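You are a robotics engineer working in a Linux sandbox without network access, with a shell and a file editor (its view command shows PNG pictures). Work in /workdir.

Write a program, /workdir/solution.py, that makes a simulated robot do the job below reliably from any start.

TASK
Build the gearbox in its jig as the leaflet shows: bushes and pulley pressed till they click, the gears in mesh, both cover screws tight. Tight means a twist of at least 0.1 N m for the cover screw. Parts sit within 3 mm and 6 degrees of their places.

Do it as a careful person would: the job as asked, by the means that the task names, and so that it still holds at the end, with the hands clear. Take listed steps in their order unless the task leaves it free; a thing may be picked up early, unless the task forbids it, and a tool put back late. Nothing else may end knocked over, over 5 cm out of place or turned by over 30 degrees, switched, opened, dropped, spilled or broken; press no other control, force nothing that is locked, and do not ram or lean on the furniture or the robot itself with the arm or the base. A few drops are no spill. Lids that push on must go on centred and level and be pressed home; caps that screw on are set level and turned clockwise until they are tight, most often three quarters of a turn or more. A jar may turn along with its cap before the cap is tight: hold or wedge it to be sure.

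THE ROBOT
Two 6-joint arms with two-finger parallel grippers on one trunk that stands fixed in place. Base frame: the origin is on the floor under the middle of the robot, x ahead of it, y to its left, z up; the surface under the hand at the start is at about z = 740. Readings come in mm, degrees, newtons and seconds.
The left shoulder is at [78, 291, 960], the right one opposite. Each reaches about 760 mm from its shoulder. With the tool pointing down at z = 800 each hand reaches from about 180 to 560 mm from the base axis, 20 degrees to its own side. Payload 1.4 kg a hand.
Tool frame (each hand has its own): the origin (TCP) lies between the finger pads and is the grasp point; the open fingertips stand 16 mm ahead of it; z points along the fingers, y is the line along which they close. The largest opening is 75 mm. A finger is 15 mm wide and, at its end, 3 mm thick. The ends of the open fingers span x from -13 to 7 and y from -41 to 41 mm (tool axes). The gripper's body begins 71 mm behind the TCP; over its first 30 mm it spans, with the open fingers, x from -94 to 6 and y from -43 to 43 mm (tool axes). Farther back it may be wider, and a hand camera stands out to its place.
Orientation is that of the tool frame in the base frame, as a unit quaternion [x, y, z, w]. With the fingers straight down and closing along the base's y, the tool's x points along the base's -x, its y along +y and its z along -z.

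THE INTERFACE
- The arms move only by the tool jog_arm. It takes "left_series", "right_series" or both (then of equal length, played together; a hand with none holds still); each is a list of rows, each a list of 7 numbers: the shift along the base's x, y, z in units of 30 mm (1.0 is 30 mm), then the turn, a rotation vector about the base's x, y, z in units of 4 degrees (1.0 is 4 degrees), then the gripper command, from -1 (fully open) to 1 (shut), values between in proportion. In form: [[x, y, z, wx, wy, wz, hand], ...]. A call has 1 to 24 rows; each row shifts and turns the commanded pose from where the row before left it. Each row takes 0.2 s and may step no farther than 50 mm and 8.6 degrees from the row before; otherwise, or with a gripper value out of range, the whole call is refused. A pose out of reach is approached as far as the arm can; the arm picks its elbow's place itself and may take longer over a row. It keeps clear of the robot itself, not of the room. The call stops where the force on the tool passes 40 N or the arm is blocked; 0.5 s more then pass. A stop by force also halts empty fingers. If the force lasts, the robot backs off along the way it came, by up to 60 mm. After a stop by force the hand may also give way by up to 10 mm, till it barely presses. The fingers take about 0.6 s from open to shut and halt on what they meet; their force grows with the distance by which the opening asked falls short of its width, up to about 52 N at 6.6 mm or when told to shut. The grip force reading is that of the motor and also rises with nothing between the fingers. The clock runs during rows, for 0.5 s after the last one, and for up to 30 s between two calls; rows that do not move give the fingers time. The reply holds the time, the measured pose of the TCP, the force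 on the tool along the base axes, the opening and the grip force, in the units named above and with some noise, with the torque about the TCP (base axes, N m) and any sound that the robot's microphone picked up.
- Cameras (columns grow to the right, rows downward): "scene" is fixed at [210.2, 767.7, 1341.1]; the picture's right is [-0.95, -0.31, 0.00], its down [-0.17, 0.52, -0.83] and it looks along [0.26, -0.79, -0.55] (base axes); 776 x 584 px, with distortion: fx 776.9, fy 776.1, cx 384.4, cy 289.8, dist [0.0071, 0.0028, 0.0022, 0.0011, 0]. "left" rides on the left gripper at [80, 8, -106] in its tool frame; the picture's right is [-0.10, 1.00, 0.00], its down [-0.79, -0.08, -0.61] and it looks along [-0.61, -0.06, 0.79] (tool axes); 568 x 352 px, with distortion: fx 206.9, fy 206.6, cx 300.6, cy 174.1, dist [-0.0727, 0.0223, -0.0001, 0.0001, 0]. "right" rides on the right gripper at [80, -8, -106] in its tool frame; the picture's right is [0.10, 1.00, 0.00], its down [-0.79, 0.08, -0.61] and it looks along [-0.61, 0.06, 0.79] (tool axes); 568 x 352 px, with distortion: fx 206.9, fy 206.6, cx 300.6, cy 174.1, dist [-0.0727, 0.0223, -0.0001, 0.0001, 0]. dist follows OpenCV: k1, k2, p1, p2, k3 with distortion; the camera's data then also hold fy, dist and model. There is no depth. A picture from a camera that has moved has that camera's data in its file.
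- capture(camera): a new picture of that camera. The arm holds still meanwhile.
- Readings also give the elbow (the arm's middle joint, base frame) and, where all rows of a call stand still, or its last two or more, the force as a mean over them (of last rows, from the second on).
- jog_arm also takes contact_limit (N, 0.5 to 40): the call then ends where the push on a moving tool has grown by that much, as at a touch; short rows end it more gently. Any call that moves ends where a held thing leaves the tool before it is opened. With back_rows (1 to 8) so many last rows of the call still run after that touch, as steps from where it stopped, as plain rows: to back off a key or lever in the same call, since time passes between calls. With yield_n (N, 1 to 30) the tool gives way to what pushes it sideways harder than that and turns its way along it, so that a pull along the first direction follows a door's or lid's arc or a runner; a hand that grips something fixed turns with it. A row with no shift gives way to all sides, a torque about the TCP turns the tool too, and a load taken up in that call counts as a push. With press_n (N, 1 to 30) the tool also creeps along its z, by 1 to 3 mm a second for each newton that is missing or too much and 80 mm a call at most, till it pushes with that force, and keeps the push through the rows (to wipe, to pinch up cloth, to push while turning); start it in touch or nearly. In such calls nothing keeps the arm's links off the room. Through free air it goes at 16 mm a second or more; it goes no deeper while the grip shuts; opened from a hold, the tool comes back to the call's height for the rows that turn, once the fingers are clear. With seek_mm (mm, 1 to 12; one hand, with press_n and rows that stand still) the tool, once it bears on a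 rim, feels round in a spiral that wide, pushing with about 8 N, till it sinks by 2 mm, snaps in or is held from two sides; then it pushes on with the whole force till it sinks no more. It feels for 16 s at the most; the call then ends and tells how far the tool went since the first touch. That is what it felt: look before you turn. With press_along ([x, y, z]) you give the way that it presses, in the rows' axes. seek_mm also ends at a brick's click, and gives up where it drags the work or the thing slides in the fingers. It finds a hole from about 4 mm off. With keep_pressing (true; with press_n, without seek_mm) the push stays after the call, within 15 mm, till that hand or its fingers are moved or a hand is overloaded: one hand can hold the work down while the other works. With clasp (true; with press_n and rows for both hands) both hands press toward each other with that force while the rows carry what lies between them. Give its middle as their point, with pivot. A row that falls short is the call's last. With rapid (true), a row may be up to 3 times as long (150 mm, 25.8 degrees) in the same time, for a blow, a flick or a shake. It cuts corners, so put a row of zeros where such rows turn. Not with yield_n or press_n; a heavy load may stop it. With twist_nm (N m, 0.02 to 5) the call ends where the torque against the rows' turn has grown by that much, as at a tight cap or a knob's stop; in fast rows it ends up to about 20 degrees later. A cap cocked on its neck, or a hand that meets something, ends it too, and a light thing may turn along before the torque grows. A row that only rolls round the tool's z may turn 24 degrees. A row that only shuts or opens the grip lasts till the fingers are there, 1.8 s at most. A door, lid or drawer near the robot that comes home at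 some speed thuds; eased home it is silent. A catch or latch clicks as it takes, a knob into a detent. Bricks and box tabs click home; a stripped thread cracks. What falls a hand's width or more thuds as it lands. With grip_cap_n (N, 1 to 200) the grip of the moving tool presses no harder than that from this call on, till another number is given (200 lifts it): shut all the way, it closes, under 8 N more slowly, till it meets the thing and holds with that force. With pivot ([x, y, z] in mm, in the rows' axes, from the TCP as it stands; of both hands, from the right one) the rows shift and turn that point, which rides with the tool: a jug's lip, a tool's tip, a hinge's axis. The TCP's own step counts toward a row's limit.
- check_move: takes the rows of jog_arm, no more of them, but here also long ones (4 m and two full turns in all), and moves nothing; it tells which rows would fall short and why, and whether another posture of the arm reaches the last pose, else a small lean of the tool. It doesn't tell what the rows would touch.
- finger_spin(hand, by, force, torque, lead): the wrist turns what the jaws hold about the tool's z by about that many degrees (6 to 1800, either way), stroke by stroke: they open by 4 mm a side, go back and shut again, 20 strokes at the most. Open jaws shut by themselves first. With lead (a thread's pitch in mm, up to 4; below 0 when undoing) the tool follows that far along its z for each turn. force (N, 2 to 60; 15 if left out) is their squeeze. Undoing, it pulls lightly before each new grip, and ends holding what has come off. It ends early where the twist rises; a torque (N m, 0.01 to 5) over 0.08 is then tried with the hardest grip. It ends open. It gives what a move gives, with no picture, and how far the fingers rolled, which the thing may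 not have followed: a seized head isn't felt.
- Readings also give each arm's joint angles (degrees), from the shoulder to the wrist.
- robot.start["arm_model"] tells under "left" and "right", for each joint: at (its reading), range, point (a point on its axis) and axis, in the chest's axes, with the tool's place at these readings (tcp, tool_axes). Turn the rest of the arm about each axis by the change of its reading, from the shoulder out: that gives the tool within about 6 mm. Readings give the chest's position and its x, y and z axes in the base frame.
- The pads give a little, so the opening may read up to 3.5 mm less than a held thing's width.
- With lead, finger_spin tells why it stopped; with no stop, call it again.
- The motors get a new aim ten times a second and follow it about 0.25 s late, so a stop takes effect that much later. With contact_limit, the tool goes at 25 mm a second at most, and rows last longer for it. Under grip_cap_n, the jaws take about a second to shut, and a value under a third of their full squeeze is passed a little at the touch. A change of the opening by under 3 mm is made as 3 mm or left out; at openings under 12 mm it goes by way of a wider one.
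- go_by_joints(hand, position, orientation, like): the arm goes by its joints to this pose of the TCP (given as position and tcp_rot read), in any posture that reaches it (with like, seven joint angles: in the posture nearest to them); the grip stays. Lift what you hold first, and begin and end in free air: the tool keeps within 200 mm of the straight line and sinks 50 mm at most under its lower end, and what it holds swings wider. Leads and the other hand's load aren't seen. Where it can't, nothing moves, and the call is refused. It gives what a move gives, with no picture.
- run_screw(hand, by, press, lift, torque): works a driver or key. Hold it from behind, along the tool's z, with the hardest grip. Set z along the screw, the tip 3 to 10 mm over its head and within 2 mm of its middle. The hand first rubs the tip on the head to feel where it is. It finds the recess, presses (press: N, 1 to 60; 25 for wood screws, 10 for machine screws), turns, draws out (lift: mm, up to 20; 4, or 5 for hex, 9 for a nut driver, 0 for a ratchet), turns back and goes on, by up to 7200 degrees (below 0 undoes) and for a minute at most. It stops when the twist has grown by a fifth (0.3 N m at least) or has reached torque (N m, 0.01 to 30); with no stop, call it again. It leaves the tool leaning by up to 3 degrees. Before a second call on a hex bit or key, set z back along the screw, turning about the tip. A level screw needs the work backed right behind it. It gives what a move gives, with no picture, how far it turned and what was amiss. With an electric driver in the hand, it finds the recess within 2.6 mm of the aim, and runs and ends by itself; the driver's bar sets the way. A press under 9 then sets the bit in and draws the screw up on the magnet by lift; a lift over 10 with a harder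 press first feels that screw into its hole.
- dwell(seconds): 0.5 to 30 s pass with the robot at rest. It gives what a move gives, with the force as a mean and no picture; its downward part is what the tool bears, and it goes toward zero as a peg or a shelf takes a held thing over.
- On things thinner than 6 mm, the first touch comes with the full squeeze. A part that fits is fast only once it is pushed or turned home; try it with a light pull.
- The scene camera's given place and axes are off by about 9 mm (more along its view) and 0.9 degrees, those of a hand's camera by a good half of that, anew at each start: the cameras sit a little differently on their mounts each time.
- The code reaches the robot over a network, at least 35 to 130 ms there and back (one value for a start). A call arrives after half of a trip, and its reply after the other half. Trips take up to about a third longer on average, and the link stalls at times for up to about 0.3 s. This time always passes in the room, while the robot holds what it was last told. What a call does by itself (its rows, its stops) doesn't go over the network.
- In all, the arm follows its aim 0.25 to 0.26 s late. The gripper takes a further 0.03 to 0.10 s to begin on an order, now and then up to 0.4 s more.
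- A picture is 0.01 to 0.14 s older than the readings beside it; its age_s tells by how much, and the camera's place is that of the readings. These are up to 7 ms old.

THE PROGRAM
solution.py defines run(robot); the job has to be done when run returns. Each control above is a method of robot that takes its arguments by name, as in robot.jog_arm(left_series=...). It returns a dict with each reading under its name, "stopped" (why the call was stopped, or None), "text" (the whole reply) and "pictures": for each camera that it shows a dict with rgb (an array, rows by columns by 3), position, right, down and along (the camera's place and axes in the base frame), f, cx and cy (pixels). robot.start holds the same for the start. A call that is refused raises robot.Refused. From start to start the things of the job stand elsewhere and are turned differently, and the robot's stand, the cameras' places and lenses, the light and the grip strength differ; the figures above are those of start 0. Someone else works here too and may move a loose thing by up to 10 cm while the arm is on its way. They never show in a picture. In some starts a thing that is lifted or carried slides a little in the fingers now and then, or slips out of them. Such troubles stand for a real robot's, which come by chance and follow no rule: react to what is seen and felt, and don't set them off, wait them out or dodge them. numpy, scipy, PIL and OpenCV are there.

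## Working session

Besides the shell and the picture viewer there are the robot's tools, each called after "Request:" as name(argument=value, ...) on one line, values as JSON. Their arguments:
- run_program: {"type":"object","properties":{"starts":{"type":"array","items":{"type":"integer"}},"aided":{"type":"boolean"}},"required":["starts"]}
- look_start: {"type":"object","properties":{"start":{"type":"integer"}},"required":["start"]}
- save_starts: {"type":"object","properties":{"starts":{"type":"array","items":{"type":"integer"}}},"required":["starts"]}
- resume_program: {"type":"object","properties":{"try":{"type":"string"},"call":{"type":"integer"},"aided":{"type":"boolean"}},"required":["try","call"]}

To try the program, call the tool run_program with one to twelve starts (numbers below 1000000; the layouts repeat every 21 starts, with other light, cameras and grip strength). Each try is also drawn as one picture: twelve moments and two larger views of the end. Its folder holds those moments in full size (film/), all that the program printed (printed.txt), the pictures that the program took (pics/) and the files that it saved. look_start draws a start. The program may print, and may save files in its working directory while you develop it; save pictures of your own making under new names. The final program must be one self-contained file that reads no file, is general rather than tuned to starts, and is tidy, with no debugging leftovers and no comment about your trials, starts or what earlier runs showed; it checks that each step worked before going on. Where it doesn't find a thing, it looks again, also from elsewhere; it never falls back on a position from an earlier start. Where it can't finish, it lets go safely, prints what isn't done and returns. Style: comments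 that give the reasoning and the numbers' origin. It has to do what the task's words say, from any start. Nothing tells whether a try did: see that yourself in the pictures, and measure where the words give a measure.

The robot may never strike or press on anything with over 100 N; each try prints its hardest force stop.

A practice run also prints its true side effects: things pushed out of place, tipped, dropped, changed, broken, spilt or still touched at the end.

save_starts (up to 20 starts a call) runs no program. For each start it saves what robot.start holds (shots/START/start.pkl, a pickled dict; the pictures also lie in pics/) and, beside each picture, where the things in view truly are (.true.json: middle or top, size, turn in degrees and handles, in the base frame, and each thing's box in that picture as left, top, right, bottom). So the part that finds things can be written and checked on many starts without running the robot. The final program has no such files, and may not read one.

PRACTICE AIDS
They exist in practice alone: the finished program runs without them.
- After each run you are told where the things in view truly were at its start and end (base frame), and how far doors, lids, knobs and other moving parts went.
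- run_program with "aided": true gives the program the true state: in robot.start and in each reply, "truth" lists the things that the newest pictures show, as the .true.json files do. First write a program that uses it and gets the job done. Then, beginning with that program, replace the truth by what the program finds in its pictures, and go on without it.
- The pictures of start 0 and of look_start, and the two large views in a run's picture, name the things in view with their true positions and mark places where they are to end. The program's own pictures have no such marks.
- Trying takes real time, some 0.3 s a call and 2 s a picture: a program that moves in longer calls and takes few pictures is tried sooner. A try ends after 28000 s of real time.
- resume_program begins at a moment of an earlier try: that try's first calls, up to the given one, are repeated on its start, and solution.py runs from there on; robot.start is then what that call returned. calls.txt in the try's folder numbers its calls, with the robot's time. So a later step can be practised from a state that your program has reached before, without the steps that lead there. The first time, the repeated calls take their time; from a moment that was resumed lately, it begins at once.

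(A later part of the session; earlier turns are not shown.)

```bash
cd /workdir; ls; wc -l src/*.py *.py
```

```text
__pycache__
ba.py
collect.py
crop.py
dev.py
devlib.py
kin0.py
m0.py
m1.py
m2.py
m3.py
mont.py
pics
poses0.pkl
poses1.pkl
runs
shots
solution.py
src
start0
v
   89 src/a_base.py
   52 src/b_kin.py
  131 src/c_shapes.py
   23 src/d_colours.py
  170 src/e_vision.py
  108 src/f_world.py
   49 ba.py
   74 collect.py
    6 crop.py
   28 dev.py
   21 devlib.py
   30 kin0.py
   25 m0.py
   88 m1.py
   17 m2.py
   31 m3.py
   11 mont.py
    3 solution.py
  956 total
```

```bash
cd /workdir; cat src/a_base.py src/b_kin.py src/c_shapes.py
```

```text
import itertools

import cv2
import numpy as np
from scipy.spatial import ConvexHull
from scipy.spatial.transform import Rotation

# Lengths are mm, angles degrees, forces N. A pose is a 4 x 4 matrix.
TABLE = 740.0                       # height of the bench top, from the robot's description
UP = np.array([0.0, 0.0, 1.0])
SIDES = ("left", "right")
OTHER = {"left": "right", "right": "left"}


class Failed(Exception):
    """A step did not work; the message says what was seen or felt."""


# ---------------------------------------------------------------- poses

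def pose(at=(0, 0, 0), rot=None):
    T = np.eye(4)
    T[:3, 3] = at
    if rot is not None:
        T[:3, :3] = rot
    return T


def turn(vector):
    """Rotation matrix of a rotation vector in degrees."""
    return cv2.Rodrigues(np.radians(np.asarray(vector, float)))[0]


def turn_of(R):
    """Rotation vector in degrees of a rotation matrix."""
    return Rotation.from_matrix(R[:3, :3]).as_rotvec(degrees=True)


def upright(x, y, z, yaw=0.0):
    return pose((x, y, z), turn((0, 0, yaw)))


def inverse(T):
    return pose(-T[:3, :3].T @ T[:3, 3], T[:3, :3].T)


def apply(T, points):
    return np.asarray(points, float) @ T[:3, :3].T + T[:3, 3]


def shifted(T, by):
    return pose(T[:3, 3] + by, T[:3, :3])


def nudged(T, step):
    """T after a shift step[:3] and a turn step[3:] about its own origin, both in base axes."""
    return pose(T[:3, 3] + step[:3], turn(step[3:]) @ T[:3, :3])


def step_between(A, B):
    """The step with which nudged() takes A to B."""
    return np.r_[B[:3, 3] - A[:3, 3], turn_of(B[:3, :3] @ A[:3, :3].T)]


def norm(v):
    return np.sqrt(np.sum(np.square(v), axis=-1))


def unit(v):
    return v / np.maximum(norm(v), 1e-9)[..., None]


def heading(v):
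    return np.degrees(np.arctan2(v[1], v[0]))


def wrap(angle, period=360.0):
    return (angle + period / 2) % period - period / 2


def lean(T):
    """Angle between a pose's z axis and the vertical."""
    return np.degrees(np.arccos(np.clip(T[2, 2], -1, 1)))


def tool_axes(yaw, pitch):
    """Fingers down and closing level. They point `pitch` degrees outward, away from the
    hand camera, in the compass direction `yaw`."""
    return turn((0, 0, yaw)) @ turn((0, 180 - pitch, 0))
from a_base import *
# ---------------------------------------------------------------- kinematics

# Link lengths and limits as robot.start["arm_model"] gives them. Joint angles are counted so that
# both arms share one formula: swing, shoulder, elbow, wrist pitch, wrist side tilt, roll.
BASES = {"left": np.array([60.1, 300.0, 960.0]), "right": np.array([60.1, -300.0, 960.0])}
SHOULDER_OUT, UPPER_ARM, WRIST_LINK = 20.0, 264.0, 74.0
FOREARM, FOREARM_BEND = np.hypot(245.0, 60.0), np.arctan2(60.0, 245.0)
WRIST_IN_TOOL = np.array([-44.0, 0.0, -166.3])
LOWEST = np.array([-148.0, -88.0, 2.0, -88.0, -88.0, -118.0])
HIGHEST = np.array([148.0, 118.0, 175.0, 88.0, 88.0, 118.0])


def forward(side, joints):
    """The tool's pose, and a point on and the direction of each joint's axis."""
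    swing, shoulder, elbow, pitch, tilt, roll = joints
    plane = turn((0, 0, swing))
    out, across = plane[:, 0], plane[:, 1]
    points = [BASES[side], BASES[side] + SHOULDER_OUT * out]
    for length, from_up in ((UPPER_ARM, np.radians(shoulder)),
                            (FOREARM, np.radians(shoulder + elbow) - FOREARM_BEND),
                            (WRIST_LINK, np.radians(shoulder + elbow + pitch))):
        points.append(points[-1] + length * (np.sin(from_up) * out + np.cos(from_up) * UP))
    wrist = plane @ turn((0, shoulder + elbow + pitch - 180, 0))
    R = wrist @ turn((tilt, 0, 0)) @ turn((0, 0, roll)) @ np.diag([-1.0, 1.0, -1.0])
    axes = [UP, across, across, across, wrist[:, 0], -R[:, 2]]
    return pose(points[-1] - R @ WRIST_IN_TOOL, R), np.array(points + points[-1:]), np.array(axes)


def joints_for(side, T):
    """Joint angles for one or many tool poses, and how many degrees they have to spare.

    The last two axes meet in the arm's plane, so the solution is closed. A pose beyond the
    stretched arm gets a negative spare, as does one beyond a joint's stop."""
    R = T[..., :3, :3]
    wrist = T[..., :3, 3] + R @ WRIST_IN_TOOL - BASES[side]
    swing = np.arctan2(wrist[..., 1], wrist[..., 0])
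    out, across = np.stack([np.cos(swing), np.sin(swing), 0 * swing], -1), np.stack([-np.sin(swing), np.cos(swing), 0 * swing], -1)
    z = R[..., 2]
    tilt = np.arcsin(np.clip(np.sum(z * across, -1), -1, 1))
    from_up = np.arctan2(np.sum(z * out, -1), z[..., 2]) % (2 * np.pi)
    roll = np.arctan2(-np.sum(R[..., 0] * across, -1), np.sum(R[..., 1] * across, -1))
    a = norm(wrist[..., :2]) - SHOULDER_OUT - WRIST_LINK * np.sin(from_up)
    b = wrist[..., 2] - WRIST_LINK * np.cos(from_up)
    cosine = (a * a + b * b - UPPER_ARM ** 2 - FOREARM ** 2) / (2 * UPPER_ARM * FOREARM)
    bend = np.arccos(np.clip(cosine, -1, 1))
    shoulder = np.arctan2(a, b) - np.arctan2(FOREARM * np.sin(bend), UPPER_ARM + FOREARM * np.cos(bend))
    elbow = bend + FOREARM_BEND
    joints = np.degrees(np.stack([swing, shoulder, elbow, from_up - shoulder - elbow, tilt, roll], -1))
    spare = np.minimum(joints - LOWEST, HIGHEST - joints).min(-1)
    # Near full stretch a degree of bend is worth little reach, so count 1.5 mm of reach as a degree.
    return joints, np.minimum(spare, (UPPER_ARM + FOREARM - np.hypot(a, b)) / 1.5)
from a_base import *
# ---------------------------------------------------------------- shapes

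(GREEN, WHITE, BROWN, BLACK, BRASS, RED, BLUE, CREAM, STEEL, GLASS, UNKNOWN) = range(11)


class Block:
    """A convex solid of one material: the hull of some corners, its edges rounded by `bevel`."""

    def __init__(self, corners, material, bevel=0.0, outlined=True):
        corners = np.asarray(corners, float)
        hull = ConvexHull(corners)
        self.material, self.bevel, self.corners = material, bevel, corners[hull.vertices]
        self.planes = np.unique(hull.equations.round(4), axis=0)
        self.middle = (corners.min(0) + corners.max(0)) / 2
        self.reach = norm(corners - self.middle).max()
        self.edges = []
        for face, near in enumerate(hull.neighbors if outlined else ()):
            for other in near[near > face]:
                n1, n2 = hull.equations[[face, other], :3]
                if n1 @ n2 < 0.999:
                    a, b = corners[np.intersect1d(hull.simplices[face], hull.simplices[other])]
                    self.edges.append((a, b, n1, n2))

    def outline(self, eye, spacing):
        """Points and tangents along the edges that part the solid from what is behind it."""
        for a, b, n1, n2 in self.edges:
            if (n1 @ (eye - a)) * (n2 @ (eye - a)) >= 0:
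                continue
            length = norm(b - a)
            count = max(1, int(length / spacing((a + b) / 2)))
            margin = min(0.3, (1.0 + self.bevel) / length)
            share = margin + (1 - 2 * margin) * (np.arange(count) + 0.5) / count
            points = a + share[:, None] * (b - a)
            along = (b - a) / length
            # The outline of a rounded edge runs round the centre line of the rounding.
            out = unit(np.cross(along, points - eye))
            out *= np.sign(out @ (n1 + n2))[:, None]
            points = points + self.bevel * (out - (n1 + n2) / (1 + n1 @ n2))
            yield points, np.tile(along, (count, 1))


class Round(Block):
    """A cylinder or cone about the z axis through `at`."""

    def __init__(self, z0, z1, r0, material, r1=None, at=(0, 0), bevel=0.0):
        self.ends = ((z0, r0), (z1, r0 if r1 is None else r1))
        self.at = np.array([*at, 0.0])
        rim = circle(np.arange(16) * np.pi / 8)
        super().__init__(np.vstack([self.at + r * 1.01 * rim + z * UP for z, r in self.ends]),
                         material, bevel, outlined=False)

    def outline(self, eye, spacing):
        (z0, r0), (z1, r1) = self.ends
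        eye, b = eye - self.at, self.bevel
        slope = (r1 - r0) / (z1 - z0)
        # The side faces the eye between two tangent lines, `half` either way of its bearing.
        bearing = np.arctan2(eye[1], eye[0])
        half = np.arccos(np.clip((r0 + slope * (eye[2] - z0)) / max(norm(eye[:2]), 1e-6), -1, 1))
        step = spacing(self.middle)
        if 0 < half < np.pi:
            count = max(2, int((z1 - z0) / step))
            z = z0 + b + (z1 - z0 - 2 * b) * (np.arange(count) + 0.5) / count
            for radial in circle(bearing + np.array([-half, half])):
                points = (r0 + slope * (z - z0))[:, None] * radial + z[:, None] * UP
                yield points + self.at, np.tile(unit(UP + slope * radial), (count, 1))
        for z, r, outward in ((z0, r0, -1), (z1, r1, 1)):
            count = max(12, int(2 * np.pi * r / step))
            angles = np.arange(count) * 2 * np.pi / count
            side_seen = np.abs(wrap(angles - bearing, 2 * np.pi)) < half
            angles = angles[side_seen != (outward * (eye[2] - z) > 0)]
            radial, along = circle(angles), circle(angles + np.pi / 2)
            points = (r - b) * radial + (z - outward * b) * UP
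            out = unit(np.cross(along, points - eye))
            out *= np.sign(np.sum(out * (radial + outward * UP), axis=1))[:, None]
            yield points + b * out + self.at, along


def circle(angles):
    return np.stack([np.cos(angles), np.sin(angles), np.zeros_like(angles)], axis=-1)


def box(xs, ys, zs, material, bevel=0.0):
    return Block(list(itertools.product(xs, ys, zs)), material, bevel)


class Thing:
    """Solids that move together. `bores` lists round holes as (x, y, z of the mouth, radius)."""

    def __init__(self, name, solids, T=None, bores=()):
        self.name, self.solids, self.T, self.bores = name, solids, T, bores
        corners = np.vstack([s.corners for s in solids])
        self.low, self.high = corners.min(0), corners.max(0)
        self.middle = (self.low + self.high) / 2
        self.reach = norm(corners - self.middle).max()

    @property
    def at(self):
        return self.T[:3, 3]


def near_ray(origin, rays, middle, reach):
    """Which unit rays pass through a ball."""
    gap = middle - origin
    along = rays @ gap
    return (gap @ gap - along ** 2 < reach ** 2) & (along > -reach)


def cast(origin, rays, things):
    """For unit rays from one point: the distance, material and number of the first thing hit."""
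    depth = np.full(len(rays), 1e6)
    material = np.full(len(rays), UNKNOWN)
    owner = np.full(len(rays), -1)
    for number, thing in enumerate(things):
        close = np.flatnonzero(near_ray(origin, rays, apply(thing.T, thing.middle), thing.reach))
        if not len(close):
            continue
        eye, local = apply(inverse(thing.T), origin), rays[close] @ thing.T[:3, :3]
        for solid in thing.solids:
            some = np.flatnonzero(near_ray(eye, local, solid.middle, solid.reach))
            if not len(some):
                continue
            rate = local[some] @ solid.planes[:, :3].T
            rate[np.abs(rate) < 1e-9] = 1e-9
            crossing = -(solid.planes[:, :3] @ eye + solid.planes[:, 3]) / rate
            enter = np.where(rate < 0, crossing, -1e9).max(1)
            leave = np.where(rate > 0, crossing, 1e9).min(1)
            hit = (enter < leave) & (enter > 0) & (enter < depth[close[some]])
            index = close[some[hit]]
            depth[index], material[index], owner[index] = enter[hit], solid.material, number
    return depth, material, owner
```

```bash
cd /workdir; cat src/d_colours.py src/e_vision.py src/f_world.py
```

```text
from c_shapes import *
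# bootstrap colours
PROTO={GREEN:[(60,110,78),(40,70,50)],WHITE:[(190,188,178),(120,122,115)],BROWN:[(115,65,40),(65,38,22)],BLACK:[(55,55,58),(25,27,27)],BRASS:[(190,160,70),(70,70,20),(45,50,18)],
RED:[(150,25,25),(80,18,18)],BLUE:[(50,95,160),(25,50,90)],CREAM:[(215,205,165),(110,100,70)],STEEL:[(130,140,125),(70,90,72),(220,220,215)],GLASS:[(90,120,120)]}
def feats(rgb,table):
    c=np.log((rgb+8.)/(np.array(table)+8.))
    return np.stack([c[...,0]-c[...,1],c[...,2]-c[...,1],c.mean(-1)],-1)
def table_colour(rgb):
    p=rgb[::4,::4].reshape(-1,3).astype(np.float32)
    g=np.log((p[:,1]+8)/(p[:,0]+8))+0.5*np.log((p[:,1]+8)/(p[:,2]+8))
    return np.median(p[g>=np.percentile(g,85)],0)
def classify(rgb):
    f=feats(rgb.astype(np.float32),table_colour(rgb)).astype(np.float32)
    L=np.zeros(rgb.shape[:2]+(11,),np.float32)
    for k,ps in PROTO.items():
        for p in ps:
            m=feats(np.array(p,float),(56,108,76))
            s=np.array([0.12,0.12,0.35])*(1.6 if k in(RED,BLUE,BRASS) else 1)
            L[...,k]=np.maximum(L[...,k],1/(1+(((f-m)/s)**2).sum(-1)/4)**3)
    L/=L.max(-1,keepdims=True)+1e-6
    colour=np.sqrt(rgb.astype(np.float32)/table_colour(rgb).mean())
    colour=colour+1.0*(colour-colour.mean(-1,keepdims=True))
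    return colour.astype(np.float32),L
from c_shapes import *
from d_colours import *
# ---------------------------------------------------------------- pictures and model fitting

class View:
    """One picture with the pose T of its camera (x right, y down, z along the view)."""

    def __init__(self, picture, side=None):
        self.side, self.rgb = side, picture["rgb"]
        self.height, self.width = self.rgb.shape[:2]
        self.focal = np.array([picture["f"], picture.get("fy", picture["f"])])
        self.centre = np.array([picture["cx"], picture["cy"]])
        self.dist = np.array(picture.get("dist", np.zeros(5)), float)
        axes = np.array([picture["right"], picture["down"], picture["along"]]).T
        self.given = pose(picture["position"], Rotation.from_matrix(axes).as_matrix())
        self.T = self.given.copy()
        self.colour, self.likely = classify(self.rgb)

    @property
    def eye(self):
        return self.T[:3, 3]

    def project(self, points):
        """Pixels of base-frame points; those behind or far beside the lens land far outside."""
        local = (np.atleast_2d(points) - self.eye) @ self.T[:3, :3]
        depth = np.maximum(local[:, 2], 0.4 * norm(local[:, :2]) + 1e-6)
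        x, y = local[:, 0] / depth, local[:, 1] / depth
        k1, k2, p1, p2, k3 = self.dist
        rr = x * x + y * y
        gain = 1 + rr * (k1 + rr * (k2 + rr * k3))
        bent = np.stack([x * gain + 2 * p1 * x * y + p2 * (rr + 2 * x * x),
                         y * gain + 2 * p2 * x * y + p1 * (rr + 2 * y * y)], axis=1)
        return bent * self.focal + self.centre

    def rays(self, pixels):
        flat = (np.atleast_2d(pixels) - self.centre) / self.focal
        flat = cv2.undistortPointsIter(flat[:, None], np.eye(3), self.dist, None, None,
                                       (cv2.TERM_CRITERIA_COUNT, 12, 0))[:, 0]
        return unit(np.c_[flat, np.ones(len(flat))]) @ self.T[:3, :3].T

    def on_level(self, pixels, z):
        """Where the pixels' rays meet the level plane at height z."""
        rays = self.rays(pixels)
        return self.eye + rays * ((z - self.eye[2]) / np.minimum(rays[:, 2], -1e-3))[:, None]

    def shows(self, pixels, margin=0):
        return ((pixels >= margin) & (pixels <= np.array([self.width, self.height]) - 1 - margin)).all(-1)

    def slopes(self, points):
        """Pixels per mm that each point moves along the base axes: n x 2 x 3."""
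        here = self.project(points)
        return np.stack([(self.project(points + 0.01 * axis) - here) / 0.01 for axis in np.eye(3)], axis=2)


def sample(image, pixels):
    pixels = pixels.astype(np.float32)
    return cv2.remap(image, pixels[..., 0], pixels[..., 1], cv2.INTER_CUBIC, borderMode=cv2.BORDER_REPLICATE)


class Edges:
    """The outline points of some things that a view should show, given all the things there are."""

    def __init__(self, view, things, scene, spacing=2.5):
        self.view = view
        points, tangents, owners, bevels = [np.zeros((0, 3))], [np.zeros((0, 3))], [np.zeros(0, int)], [np.zeros(0)]
        for thing in things:
            eye = apply(inverse(thing.T), view.eye)
            for solid in thing.solids:
                for p, t in solid.outline(eye, lambda at: spacing * norm(at - eye) / view.focal[0]):
                    points.append(apply(thing.T, p))
                    tangents.append(t @ thing.T[:3, :3].T)
                    owners.append(np.full(len(p), scene.index(thing)))
                    bevels.append(np.full(len(p), solid.bevel))
        points, tangents, owners = np.vstack(points), np.vstack(tangents), np.concatenate(owners)
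        pixels = view.project(points)
        keep = view.shows(pixels, 4)
        self.points, self.pixels, self.owners = points[keep], pixels[keep], owners[keep]
        along = unit(view.project(self.points + 0.1 * tangents[keep]) - self.pixels)
        self.normals = along[:, ::-1] * [1, -1]
        self.sides = np.zeros((len(self.points), 2), int)
        if not len(self.points):
            return
        # Probe 1.5 pixels to either side: an edge counts where two materials meet, one of them
        # this thing's, and nothing else stands in front.
        distance = norm(self.points - view.eye)
        wide = 1.5 + 0.5 * np.concatenate(bevels)[keep] * view.focal[0] / distance
        probes = self.pixels + np.array([-wide, wide])[..., None] * self.normals
        depth, material, owner = (a.reshape(2, -1) for a in cast(view.eye, view.rays(probes.reshape(-1, 2)), scene))
        mine = owner == self.owners
        slack = 3 + 0.04 * distance
        hidden = ((depth < distance - np.where(mine, 2.5 * slack, slack)).any(0))
        self.sides = material.T
        self.keep(mine.any(0) & ~hidden & (material[0] != material[1]))

    def keep(self, which):
        for name in ("points", "pixels", "normals", "sides", "owners"):
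            setattr(self, name, getattr(self, name)[which])

    def __len__(self):
        return len(self.points)

    def agreement(self, pixels):
        """How well (0 to 1) the two materials flank each edge, were it at these pixels (... x n x 2)."""
        view, product = self.view, 1.0
        for column, sign in enumerate((-1, 1)):
            u, v = np.moveaxis(np.rint(pixels + sign * 1.8 * self.normals).astype(int), -1, 0)
            u, v = u.clip(0, view.width - 1), v.clip(0, view.height - 1)
            own = view.likely[v, u, self.sides[:, column]]
            rival = view.likely[v, u, self.sides[:, 1 - column]]
            product = product * np.where(self.sides[:, column] == UNKNOWN, 1 - rival, own * (1 - 0.7 * rival))
        return np.sqrt(product)

    def measure(self, reach):
        """Search `reach` pixels across each edge. Gives the pixels found and their weights."""
        steps = np.arange(-reach - 2, reach + 2.01, 0.5)
        line = self.pixels + steps[:, None, None] * self.normals
        colour = sample(self.view.colour, line)
        change = norm(colour[2:] - colour[:-2])
        contrast = norm(colour[4:] - colour[:-4])[2:-2]
        fits = self.agreement(line[4:-4])
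        score = fits * change[3:-3] / (change[3:-3] + 0.15) * np.exp(-0.3 * (steps[4:-4, None] / reach) ** 2)
        n, best = np.arange(len(self)), score.argmax(0)
        # The edge lies where the colour changes fastest from the one side's to the other's.
        direction = unit(colour[best + 7, n] - colour[best + 1, n])
        near = best + 4 + np.arange(-3, 4)[:, None]
        rate = np.sum((colour[near + 1, n] - colour[near - 1, n]) * direction, axis=2)
        top = rate[1:-1].argmax(0) + 1
        before, peak, after = rate[top - 1, n], rate[top, n], rate[top + 1, n]
        fine = np.clip(0.5 * (before - after) / np.minimum(before - 2 * peak + after, -1e-6), -1, 1)
        offset = steps[best + 4] + 0.5 * (top - 3 + fine)
        weight = fits[best, n] * np.clip(contrast[best, n] / 0.25, 0, 1)
        return self.pixels + offset[:, None] * self.normals, np.where(weight > 0.15, weight, 0.0)


EDGE_NOISE = 0.5        # pixels; neighbouring edge points err together, so more than one point's scatter


def edge_rows(edges, found, points, about):
    """Misses in pixels of edge points now at `points`, and their change with a nudge about `about`."""
    miss = np.sum((found - edges.view.project(points)) * edges.normals, axis=1)
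    slope = np.einsum("ni,nij->nj", edges.normals, edges.view.slopes(points))
    return miss, np.c_[slope, np.radians(np.cross(points - about, slope))]


def robust(miss, weight, reach):
    return weight / (1 + (miss / (0.25 + 0.17 * reach)) ** 2) ** 2 / EDGE_NOISE ** 2


def searches(start):
    """Search widths in pixels, narrowing from `start`."""
    return [r for r in (20, 12, 7, 4) if r < 1.4 * start] + [2.5, 1.5]


def fit_view(view, landmarks, scene, spread, start=4):
    """Move a view's camera till the landmarks' outlines match; spread is the covariance of the
    pose that it has now. Gives the new covariance and the number of edge points that match."""
    prior, stiffness = view.T.copy(), np.linalg.inv(spread)
    normal, matched = stiffness, 0
    for reach in searches(start):
        edges = Edges(view, landmarks, scene(), 2.5 if reach < 4 else 4)
        if len(edges) < 6:
            break
        found, weight = edges.measure(reach)
        for _ in range(4):
            miss, rows = edge_rows(edges, found, edges.points, view.eye)
            w = robust(miss, weight, reach)
            normal = (rows.T * w) @ rows + stiffness
            view.T = nudged(view.T, np.linalg.solve(normal, -(rows.T * w) @ miss + stiffness @ step_between(view.T, prior)))
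        matched = int(np.sum((np.abs(miss) < 1) & (weight > 0)))
    return np.linalg.inv(normal), matched
from c_shapes import *
# ---------------------------------------------------------------- the kit, the bench and the hands

def jig_stop(inner, outer, span, swap):
    slope = np.sign(inner) * 2.0
    corners = [(x, y, z) for y in span for x, z in
               ((inner, 10), (outer, 10), (outer, 17), (inner + slope, 17), (inner, 15))]
    return Block([(y, x, z) if swap else (x, y, z) for x, y, z in corners], BROWN)


def fixtures(jig):
    """The bench and what is screwed to it or belongs to the other kit, placed from the jig's middle."""
    plate = [box((-48, 48), (-95, 95), (0, 10), WHITE, 1.8)]
    for a in (-1, 1):
        plate.append(jig_stop(a * 72.6, a * 84.5, (-18, 18), True))
        for b in (-1, 1):
            plate.append(jig_stop(a * 30.1, a * 42, (b * 44.1, b * 66), False))
            plate.append(Round(10, 11.6, 2.9, BLACK, at=(a * 40, b * 87)))
    solids = {
        "bench": [box((-238, 500), (-900, 315), (-30, 0), GREEN)],
        "jig": plate,
        "rack": [box((-174.7, -5.3), (-216.9, -183.1), (0, 17.5), BROWN), box((-190, 10), (-210, -190), (0, 4), UNKNOWN)],
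        "holder": [box((43.2, 76.8), (-166.8, -133.2), (0, 31), BROWN), box((50, 70), (-181, -119), (0, 4), UNKNOWN)],
        "driver": [Round(31, 52, 3, UNKNOWN, at=(60, -150)), Round(48, 112, 13, UNKNOWN, at=(60, -150))],
        "other kit": [box((-175, -45), (-330, -294), (0, 52), UNKNOWN), box((-175, -45), (-398, -362), (0, 46), UNKNOWN),
                      box((-164, -108), (-322, -302), (50, 130), UNKNOWN), box((-75, -53), (-348, -276), (50, 112), UNKNOWN),
                      box((-165, -55), (-390, -370), (40, 106), UNKNOWN), box((-15, 25), (-340, -280), (0, 45), UNKNOWN),
                      box((-200, 40), (-720, -410), (0, 44), UNKNOWN)],
        "leaflets": [Block([(143, -176, 0), (188, 257, 0), (280, -190, 275), (325, 243, 275), (400, -203, 0), (445, 230, 0)], UNKNOWN),
                     Block([(108, -320, 0), (108, -750, 0), (245, -320, 275), (245, -750, 275), (370, -320, 0), (370, -750, 0)], UNKNOWN)],
    }
    return {name: Thing(name, parts, upright(*jig, TABLE)) for name, parts in solids.items()}


def case_solids():
    ends = [box((s * 58, s * 72), (-29.5, 29.5), (0, 26), BLACK, 1.5) for s in (-1, 1)]
    sides = [box((-72, 72), (s * 25.5, s * 29.5), (0, 26), BLACK, 1.5) for s in (-1, 1)]
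    return ends + sides + [box((-60, 60), (-26, 26), (0, 8), BLACK)]


SHAPES = {
    "case": case_solids,
    "cover": lambda: [box((-72, 72), (-29.5, 29.5), (0, 23), GLASS, 1.0)],
    "bush": lambda: [Round(0, 6, 5.8, BRASS), Round(6, 14, 7.2, BRASS, bevel=0.3)],
    "stepped shaft": lambda: [Round(0, 48, 4, STEEL), Round(48, 60, 3, STEEL)],
    "short shaft": lambda: [Round(0, 46, 4, STEEL)],
    "black shaft": lambda: [Round(0, 66, 4, BLACK)],
    "cream gear": lambda: [Round(0, 8, 23.6, CREAM), Round(8, 26, 10.2, CREAM)],
    "pinion": lambda: [Round(0, 8, 10.2, BRASS), Round(8, 26, 6.8, BRASS)],
    "spacer": lambda: [Round(0, 9, 6.7, RED, bevel=0.3)],
    "blue gear": lambda: [Round(0, 8, 23.6, BLUE), Round(8, 17, 8, BLUE)],
    "screw": lambda: [Round(0, 30, 2.5, STEEL), Round(30, 33.5, 5, STEEL, bevel=1.0)],
    "pulley": lambda: [Round(0, 2.5, 15.9, RED), Round(2.5, 11.5, 12, RED), Round(11.5, 14, 15.9, RED)],
}

# Cross-sections of a finger in the tool frame: z, front x, back x, thickness at the front.
FINGER = ((16, 6, -1, 3), (-4, 7, -13, 7), (-30, 7, -30, 19), (-55, 7, -60, 29), (-68, 7, -90, 30))


def camera_mount(side):
    """The hand camera's nominal pose in the tool frame, from the robot's description."""
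    mirror = 1 if side == "left" else -1
    along = unit(np.array([-0.609, -0.061 * mirror, 0.791]))
    right = unit(np.cross(along, UP)) * 1.0
    return pose((80, 8 * mirror, -106), np.array([right, np.cross(along, right), along]).T)


def finger_solids(opening, material=UNKNOWN, sections=FINGER):
    solids = []
    for sign in (-1, 1):
        rings = [[(x, sign * (opening / 2 + y), z) for x, y in ((front, 0), (front, thick), (back, 0), (back, min(thick, 6)))]
                 for z, front, back, thick in sections]
        solids += [Block(a + b, material) for a, b in zip(rings, rings[1:])]
    return solids


def hand_solids(side, opening):
    mount = camera_mount(side)
    camera = apply(mount, list(itertools.product((-14, 14), (-14, 14), (-28, -0.5))))
    return finger_solids(opening) + [
        box((-94, 8), (-45, 45), (-101, -66), UNKNOWN),
        box((-30, 9), (-opening / 2 - 32, opening / 2 + 32), (-80, -56), UNKNOWN),
        Round(-195, -101, 33, UNKNOWN, at=(-44, 0)),
        Block(camera, UNKNOWN),
        box((-12, 80), (mount[1, 3] - 8, mount[1, 3] + 8), (-150, -118), UNKNOWN)]


def surface_points(solids, spacing):
    """Points over the solids' faces; spacing(middle of a solid) says how close."""
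    points = []
    for solid in solids:
        step = spacing(solid.middle)
        for a, b, c in solid.corners[ConvexHull(solid.corners).simplices]:
            n = int(np.ceil(max(norm(a - b), norm(b - c), norm(a - c)) / step))
            points += [a + (b - a) * i / n + (c - a) * j / n for i in range(n + 1) for j in range(n + 1 - i)]
        points = list({tuple(np.rint(p / (0.8 * step if norm(p - solid.middle) <= solid.reach else 1e-3))): p for p in points}.values())
    return np.array(points)


def gap_to(points, thing, beyond=60.0):
    """For each point, its distance to the thing's nearest solid (a little less near edges)."""
    gap = np.full(len(points), beyond)
    close = np.flatnonzero(norm(points - apply(thing.T, thing.middle)) < thing.reach + beyond)
    if len(close):
        local = apply(inverse(thing.T), points[close])
        for solid in thing.solids:
            gap[close] = np.minimum(gap[close], (local @ solid.planes[:, :3].T + solid.planes[:, 3]).max(1))
    return gap
```

```bash
cd /workdir; cat devlib.py collect.py m1.py ba.py
```

```text
import sys,pickle,time; sys.path.insert(0,'/workdir/src')
from b_kin import *
from f_world import *
KIND={'gearbox case':'case','gearbox cover':'cover','flanged bush':'bush','cream double gear':'cream gear','brass pinion':'pinion','gear spacer':'spacer','cover screw':'screw','red pulley':'pulley'}
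def true_things(truth):
    out=[]
    for t in truth:
        k=KIND.get(t['name'],t['name'])
        if k not in SHAPES: continue
        th=Thing(k,SHAPES[k]()); c=np.array(t['centre'],float)
        if k=='screw':
            R=turn((0,0,t['yaw']))@turn((0,t['tilt'],0)); th.T=pose(c-R@[0,0,16.7],R)
        else: th.T=upright(c[0],c[1],t['foot_top_z'][0],t['yaw'])
        if not any(o.name==k and norm(o.at-th.at)<3 for o in out): out.append(th)
    return out
def layout(s):
    import json
    T=[]
    for c in('scene','left','right'): T+=json.load(open(f'/workdir/shots/{s%21}/pics/000_{c}.true.json'))['things']
    parts=true_things(T); st=[p for p in parts if p.name=='stepped shaft'][0]
    return st.at[:2]+[160,200],parts
from devlib import *
class A:
    def __init__(s,robot,side,log):
        s.r,s.side,s.log=robot,side,log; s.note(robot.start); s.cmd=s.read.copy(); s.open=75
        s.pts={}
    def note(s,r):
        s.last=r; s.read=pose(r[s.side+'_position'],Rotation.from_quat(r[s.side+'_tcp_rot']).as_matrix())
    def points(s,o):
        if o not in s.pts: s.pts[o]=surface_points(hand_solids(s.side,o),lambda m:5 if m[2]>-30 else 14)
        return s.pts[o]
    def gap(s,q,things):
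        T,P,_=forward(s.side,q); pts=apply(T,s.points(75))
        balls=np.vstack([np.linspace(P[2],P[3],6),P[4:5]])
        return min(min(gap_to(pts,t).min(),gap_to(balls,t,120).min()-50) for t in things)
    def body(s):
        T,P,_=forward(s.side,joints_for(s.side,s.read)[0])
        S=hand_solids(s.side,75)+[box(*[(c-45,c+45) for c in apply(inverse(T),p)],UNKNOWN) for p in np.vstack([np.linspace(P[2],P[3],4),P[4:5]])]
        return Thing('hand',S,T)
    def route(s,q1,things,margin=14):
        q0=joints_for(s.side,s.cmd)[0]
        for bump in(0,6,12,20,30):
            n=int(max(2,np.abs(q1-q0).max()/2.5+bump/1.2));u=np.linspace(0,1,n+1)[1:]
            Q=q0+u[:,None]*(q1-q0); Q[:,1]-=bump*np.minimum(1,2.0*np.sin(np.pi*u))
            if all(s.gap(q,things)>margin for q in Q[::2]): return Q
    def run(s,Q,hold=0):
        Ts=[forward(s.side,q)[0] for q in Q]; rows=[];cur=s.cmd;g=1-s.open/37.5
        i=0
        while i<len(Ts):
            j=i
            while j+1<len(Ts) and norm(step_between(cur,Ts[j+1])[:3])<35 and norm(step_between(cur,Ts[j+1])[3:])<7: j+=1
            d=step_between(cur,Ts[j]);k=int(max(1,np.ceil(norm(d[:3])/45),np.ceil(norm(d[3:])/8)))
            rows+=[list(d[:3]/30/k)+list(d[3:]/4/k)+[g]]*k;cur=Ts[j];i=j+1
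        rows+=[[0]*6+[g]]*hold
        while rows:
            r=s.r.jog_arm(**{s.side+'_series':rows[:24]});rows=rows[24:]
            if r['stopped'] or 'reach' in r['text']: print(r['text']); raise SystemExit
        before=s.read; s.cmd=cur; s.note(r); r.pop('truth',None)
        s.log.append(dict(kind='move',side=s.side,cmd=cur,read=s.read,before=before,prev=Q[-2] if len(Q)>1 else None,reply=r))
    def cap(s,tag='',other=None):
        r=s.r.capture(camera=s.side); s.log.append(dict(kind='cap',side=s.side,pic=r['pictures'][s.side],read=s.read,opening=s.last[s.side+'_opening'],tag=tag,other=None if other is None else (other.read,other.last[other.side+'_opening'])))
def collect(robot,n=22,fingers=False):
    log=[];parts=true_things(robot.start['truth']);jig=[p for p in parts if p.name=='stepped shaft'][0].at[:2]+[160,200]
    log.append(dict(kind='start',truth=robot.start['truth'],jig=jig))
    things=list(fixtures(jig).values())+parts
    arms={s:A(robot,s,log) for s in SIDES};rng=np.random.default_rng(int(jig.sum()+robot.start['left_position'][0]))
    def park(a):
        sg=1 if a.side=='left' else -1
        a.run(a.route(np.array([5*sg,5,95,70,0,0.]),things+[arms[OTHER[a.side]].body()]))
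    for a in arms.values(): park(a)
    for side in SIDES:
        a=arms[side];obst=things+[arms[OTHER[side]].body()];k=0;sg=1 if side=='left' else -1
        while k<n:
            p=np.array([jig[0]+rng.uniform(-170,70),jig[1]+sg*rng.uniform(-60,200),rng.uniform(780,900)])
            yaw=heading(p-BASES[side])+rng.choice([rng.uniform(-35,35),rng.uniform(-110,110)]);pitch=rng.uniform(-25,55)
            T=pose(p,tool_axes(yaw,pitch));q,sp=joints_for(side,T)
            if sp<4 or a.gap(q,obst)<20: continue
            C=T@camera_mount(side);l=apply(inverse(C),[*jig,750])
            if l[2]<0 or abs(l[0]/l[2])>1.1 or not -0.75<l[1]/l[2]<0.15: continue
            Q=a.route(q,obst)
            if Q is None: continue
            a.open=rng.choice([75,75,40,0]);a.run(Q,hold=2);a.cap();k+=1
            if k%4==0:
                for d in rng.normal(0,2.0,(5,3)):
                    a.run([joints_for(side,shifted(a.cmd,d))[0]])
                a.cap('small')
        a.open=75;park(a)
    if fingers:
        L,R=arms['left'],arms['right']
        for (yl,pl,o),(cam,yr,pr) in [((y,p,o),c) for c in[((jig[0]-95,jig[1]-95,880),100,42)] for y,p,o in[(0,10,0),(0,10,40),(-35,20,0),(20,0,75),(-60,20,30)]]:
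            Rr=tool_axes(yr,pr);T=pose(cam-Rr@[80,-8,-106],Rr)
            TL=pose((jig[0]-15,jig[1]+20,800),tool_axes(yl,pl+10))
            ql,sl=joints_for('left',TL);qr,sr=joints_for('right',T)
            print(sl,sr,L.gap(ql,things),R.gap(qr,things))
    pickle.dump(log,open('log.pkl','wb'))
import sys; sys.path.insert(0,'/workdir/src')
from e_vision import *
from m0 import loadpic
from mont import mont
import glob,pickle
D0=dict(jx=540,jy=40,pw=48,pl=96,ph=8,pb=1,bx=40.5,by=88,br=3.6,bh=2,si=30,so=42,s0=44,s1=66,sh=8,ei=72.5,eo=84.5,ew=18,ch=2.5,
 cw=29.5,cl=72,cb=1,
 rx0=-20,rx1=160,rw=15,rh=16,
 hw=15,hh=32,
 bf=7.4,bs=6,bz=6,sp=7,g0=8,gr=23.2,gs=9.8,pr=16,pz=8,phb=7,bhub=8,bg=8,ste=8)
def stop(xi,xo,y0,y1,D,swap):
    s=np.sign(xi);z0=D['ph'];z1=z0+D['sh'];c=D['ch']
    pts=[(x,y,z) for y in(y0,y1) for x,z in[(xi,z0),(xo,z0),(xo,z1),(xi+s*c,z1),(xi,z1-c)]]
    return Block([(y,x,z) if swap else (x,y,z) for x,y,z in pts],BROWN)
def world(D):
    W={}
    rx,ry=380,-160
    W['bench']=Thing('bench',[box((rx-72,rx+700),(ry-640,ry+510),(700,740),GREEN)],pose())
    S=[box((-D['pw'],D['pw']),(-D['pl'],D['pl']),(-3,D['ph']),WHITE,D['pb'])]
    S=[box((-D['pw'],D['pw']),(-D['pl'],D['pl']),(0,D['ph']),WHITE,D['pb'])]
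    for a in(-1,1):
        S.append(stop(a*D['ei'],a*D['eo'],-D['ew'],D['ew'],D,True))
        for b in(-1,1):
            S.append(Round(D['ph'],D['ph']+D['bh'],D['br'],BLACK,at=(a*D['bx'],b*D['by'])))
            S.append(stop(a*D['si'],a*D['so'],b*D['s0'],b*D['s1'],D,False))
    W['jig']=Thing('jig',S,upright(D['jx'],D['jy'],740))
    W['rack']=Thing('rack',[box((D['rx0'],D['rx1']),(-D['rw'],D['rw']),(0,D['rh']),BROWN)],upright(rx,ry,740))
    W['holder']=Thing('holder',[box((-D['hw'],D['hw']),(-D['hw'],D['hw']),(0,D['hh']),BROWN)],upright(600,-110,740))
    def add(n,S,x,y,z=740,yaw=0): W[n]=Thing(n,S,upright(x+D.get(n+'x',0),y+D.get(n+'y',0),z,yaw+D.get(n+'a',0)))
    add('case',[box((-D['cl'],D['cl']),(-D['cw'],D['cw']),(0,26),BLACK,D['cb'])],391,157,yaw=-94)
    add('cover',[box((-D['cl'],D['cl']),(-D['cw'],D['cw']),(0,23),GLASS,D['cb'])],556,287,yaw=40)
    for i,(x,y) in enumerate([(338,-68),(347,279),(534,-105)]): add(f'bush{i}',[Round(0,D['bz'],D['bs'],BRASS),Round(D['bz'],14,D['bf'],BRASS,bevel=0.3)],x,y)
    add('spacer',[Round(0,9,D['sp'],RED,bevel=0.3)],403,-34)
    add('cream',[Round(0,D['g0'],D['gr'],CREAM),Round(D['g0'],26,D['gs'],CREAM)],415,25)
    add('blue',[Round(0,D['bg'],D['gr'],BLUE),Round(D['bg'],17,D['bhub'],BLUE)],612,-216)
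    add('pinion',[Round(0,D['pz'],D['gs'],BRASS),Round(D['pz'],26,D['phb'],BRASS)],394,-211)
    add('pulley',[Round(0,2.5,D['pr'],RED),Round(2.5,11.5,12,RED),Round(11.5,14,D['pr'],RED)],584,177)
    W['stepped']=Thing('stepped',[Round(0,60-D['ste'],4,STEEL),Round(60-D['ste'],60,3,STEEL)],upright(380,-160,744))
    W['short']=Thing('short',[Round(0,46,4,STEEL)],upright(415,-160,744))
    W['black']=Thing('black',[Round(0,66,4,BLACK)],upright(450,-160,744))
    return W
def hand(view,opening):
    side=view.side
    M=mount(side)
    S=[box((-94,8),(-45,45),(-105,-69),UNKNOWN)]
    for s in(-1,1):
        o=opening/2
        S.append(Block([(x,s*(o+y),z) for x,y,z in[(-5,-1,18),(7,-1,18),(-5,4,18),(7,4,18),(10,-1,-72),(10,30,-72),(10,30,-55),(-45,-1,-72),(-45,30,-72)]],UNKNOWN))
    return Thing('hand',S,view.T@inverse(M))
def mount(side):
    s=1 if side=='left' else -1
    al=unit(np.array([-80,-8*s,104.]));
    al=unit(np.array([-0.609,-0.061*s,0.791]));r=unit(np.array([-0.0995*s,0.995,0]));r=unit(r-al*(r@al))
    return pose((80,8*s,-106),np.array([r,np.cross(al,r),al]).T)
def overlay(view,things,scene,s=2,reach=None,crop=None):
    im=cv2.resize(view.rgb[:,:,::-1],None,fx=s,fy=s,interpolation=cv2.INTER_CUBIC)
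    E=Edges(view,things,scene)
    if not len(E): return im
    f,w=E.measure(1.5); m=np.abs(np.sum((f-E.pixels)*E.normals,1))
    for p,ww,mm in zip(E.pixels,w,m):
        cv2.circle(im,tuple(np.rint(((p+.5)*s-.5)*16).astype(int)),int(16*0.9),(0,255,255) if ww>0 and mm<0.7 else (255,0,255),-1,cv2.LINE_AA,4)
    return im
def coarse(view,things,scene,rng=6):
    E=Edges(view,things,scene(),5)
    if len(E)<10: return
    best=(-1,None);T0=view.T.copy()
    for stp,c in((1.0,None),(0.35,1)):
        c=np.zeros(3) if c is None else best[1]
        g=np.arange(-rng,rng+.01,stp) if stp==1 else np.arange(-3,4)*stp
        for w in itertools.product(g,g,g):
            view.T=nudged(T0,np.r_[0,0,0,c+w]); sc=E.agreement(view.project(E.points)).sum()
            if sc>best[0]: best=(sc,c+w)
    view.T=nudged(T0,np.r_[0,0,0,best[1]])
if __name__=='__main__':
    W=world(D0);views=[]
    fs=[f for r in('005','006') for f in sorted(glob.glob(f'runs/{r}_start0/pics/*.png')) if 'scene' not in f and not(r=='006' and (f.split('/')[-1][:3] in('000','085','088','091','094') or int(f.split('/')[-1][:3])>96))]
    ims=[];P={}
    for f in fs:
        side='left' if 'left' in f else 'right'
        v=View(loadpic(f),side); op=0 if ('012_l' in f or '089_l' in f) else 75
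        L=[t for n,t in W.items() if n!='bench']
        scene=lambda:list(W.values())+[hand(v,op)]
        coarse(v,L,scene)
        C,n=fit_view(v,L,scene,np.diag([8,8,8,4,4,4.])**2,start=12)
        print(f[5:],n,step_between(v.given,v.T).round(1))
        P[f]=(v.T,op); ims.append(overlay(v,L,scene(),1))
    pickle.dump(P,open('poses0.pkl','wb'))
    mont(ims[:16],'v/a.png',4,0.85);mont(ims[16:],'v/b.png',4,0.85)
import sys; sys.path.insert(0,'/workdir/src')
from e_vision import *
from scipy.spatial import cKDTree
def raw(view,things,spacing=2.5):
    P=[]
    for thing in things:
        eye=apply(inverse(thing.T),view.eye)
        for solid in thing.solids:
            for p,t in solid.outline(eye,lambda at: spacing*norm(at-eye)/view.focal[0]): P.append(apply(thing.T,p))
    return np.vstack(P) if P else np.zeros((0,3))
def same(a,b): return np.allclose(a.T,b.T,atol=1e-9) and all(x.corners.shape==y.corners.shape and np.allclose(x.corners,y.corners,atol=1e-9) and x.bevel==y.bevel for x,y in zip(a.solids,b.solids))
def adjust(views,world,D,free,extra,reaches,skip=('bench',),vprior=(10,10,10,5,5,5),fixed=False,verbose=True):
    """free: name->(prior mean, sigma)"""
    names=list(free);k=len(names);eps=0.01
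    for reach in reaches:
        W=world(D);L=[t for n,t in W.items() if n not in skip]
        pert=[]
        for n in names:
            W2=world({**D,n:D.get(n,0)+eps}); pert.append([m for m in W if m not in skip and not same(W[m],W2[m])]); pert[-1]=(pert[-1],W2)
        N=k+6*len(views);rowsl=[]
        for i,v in enumerate(views):
            scene=list(W.values())+extra(v)
            E=Edges(v,L,scene)
            if len(E)<5: continue
            f,w=E.measure(reach); miss,rows=edge_rows(E,f,E.points,v.eye)
            J=np.zeros((len(E),k))
            for j,(ch,W2) in enumerate(pert):
                for m in ch:
                    sel=np.flatnonzero(E.owners==scene.index(W[m]))
                    if not len(sel): continue
                    P=raw(v,[W2[m]]); d,ix=cKDTree(P).query(E.points[sel]); ok=d<5*eps
                    J[sel,j]=np.where(ok,np.einsum('ni,ni->n',rows[sel,:3],P[ix]-E.points[sel])/eps,0)
            rowsl.append((i,miss,w,np.c_[J,-rows],E))
        x=np.zeros(N)
        pr=np.r_[[free[n][0]-D.get(n,0) for n in names],np.concatenate([step_between(v.T,v.given) for v in views])]
        st=np.r_[[free[n][1]**-2. for n in names],np.tile(np.array(vprior,float)**-2,len(views))]
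        for it in range(8):
            H=np.diag(st);g=st*pr;ms=[]
            for i,miss,w,J,E in rowsl:
                ix=np.r_[np.arange(k),k+6*i+np.arange(6)]
                r=miss-J@x[ix]; ww=robust(r,w,reach); ms.append(np.abs(r[w>0]))
                H[np.ix_(ix,ix)]+=(J.T*ww)@J; g[ix]+=(J.T*ww)@miss
            x=np.linalg.solve(H,g)
        for j,n in enumerate(names): D[n]=D.get(n,0)+x[j]
        for i,v in enumerate(views): v.T=nudged(v.T,x[k+6*i:k+6*i+6])
        if verbose: print('reach',reach,'median miss',np.median(np.concatenate(ms)).round(3),len(np.concatenate(ms)),flush=True)
    sd=np.sqrt(np.diag(np.linalg.inv(H)))
    if verbose: print(', '.join(f'{n}={D[n]:.2f}({sd[j]:.2f})' for j,n in enumerate(names)))
    return rowsl
```

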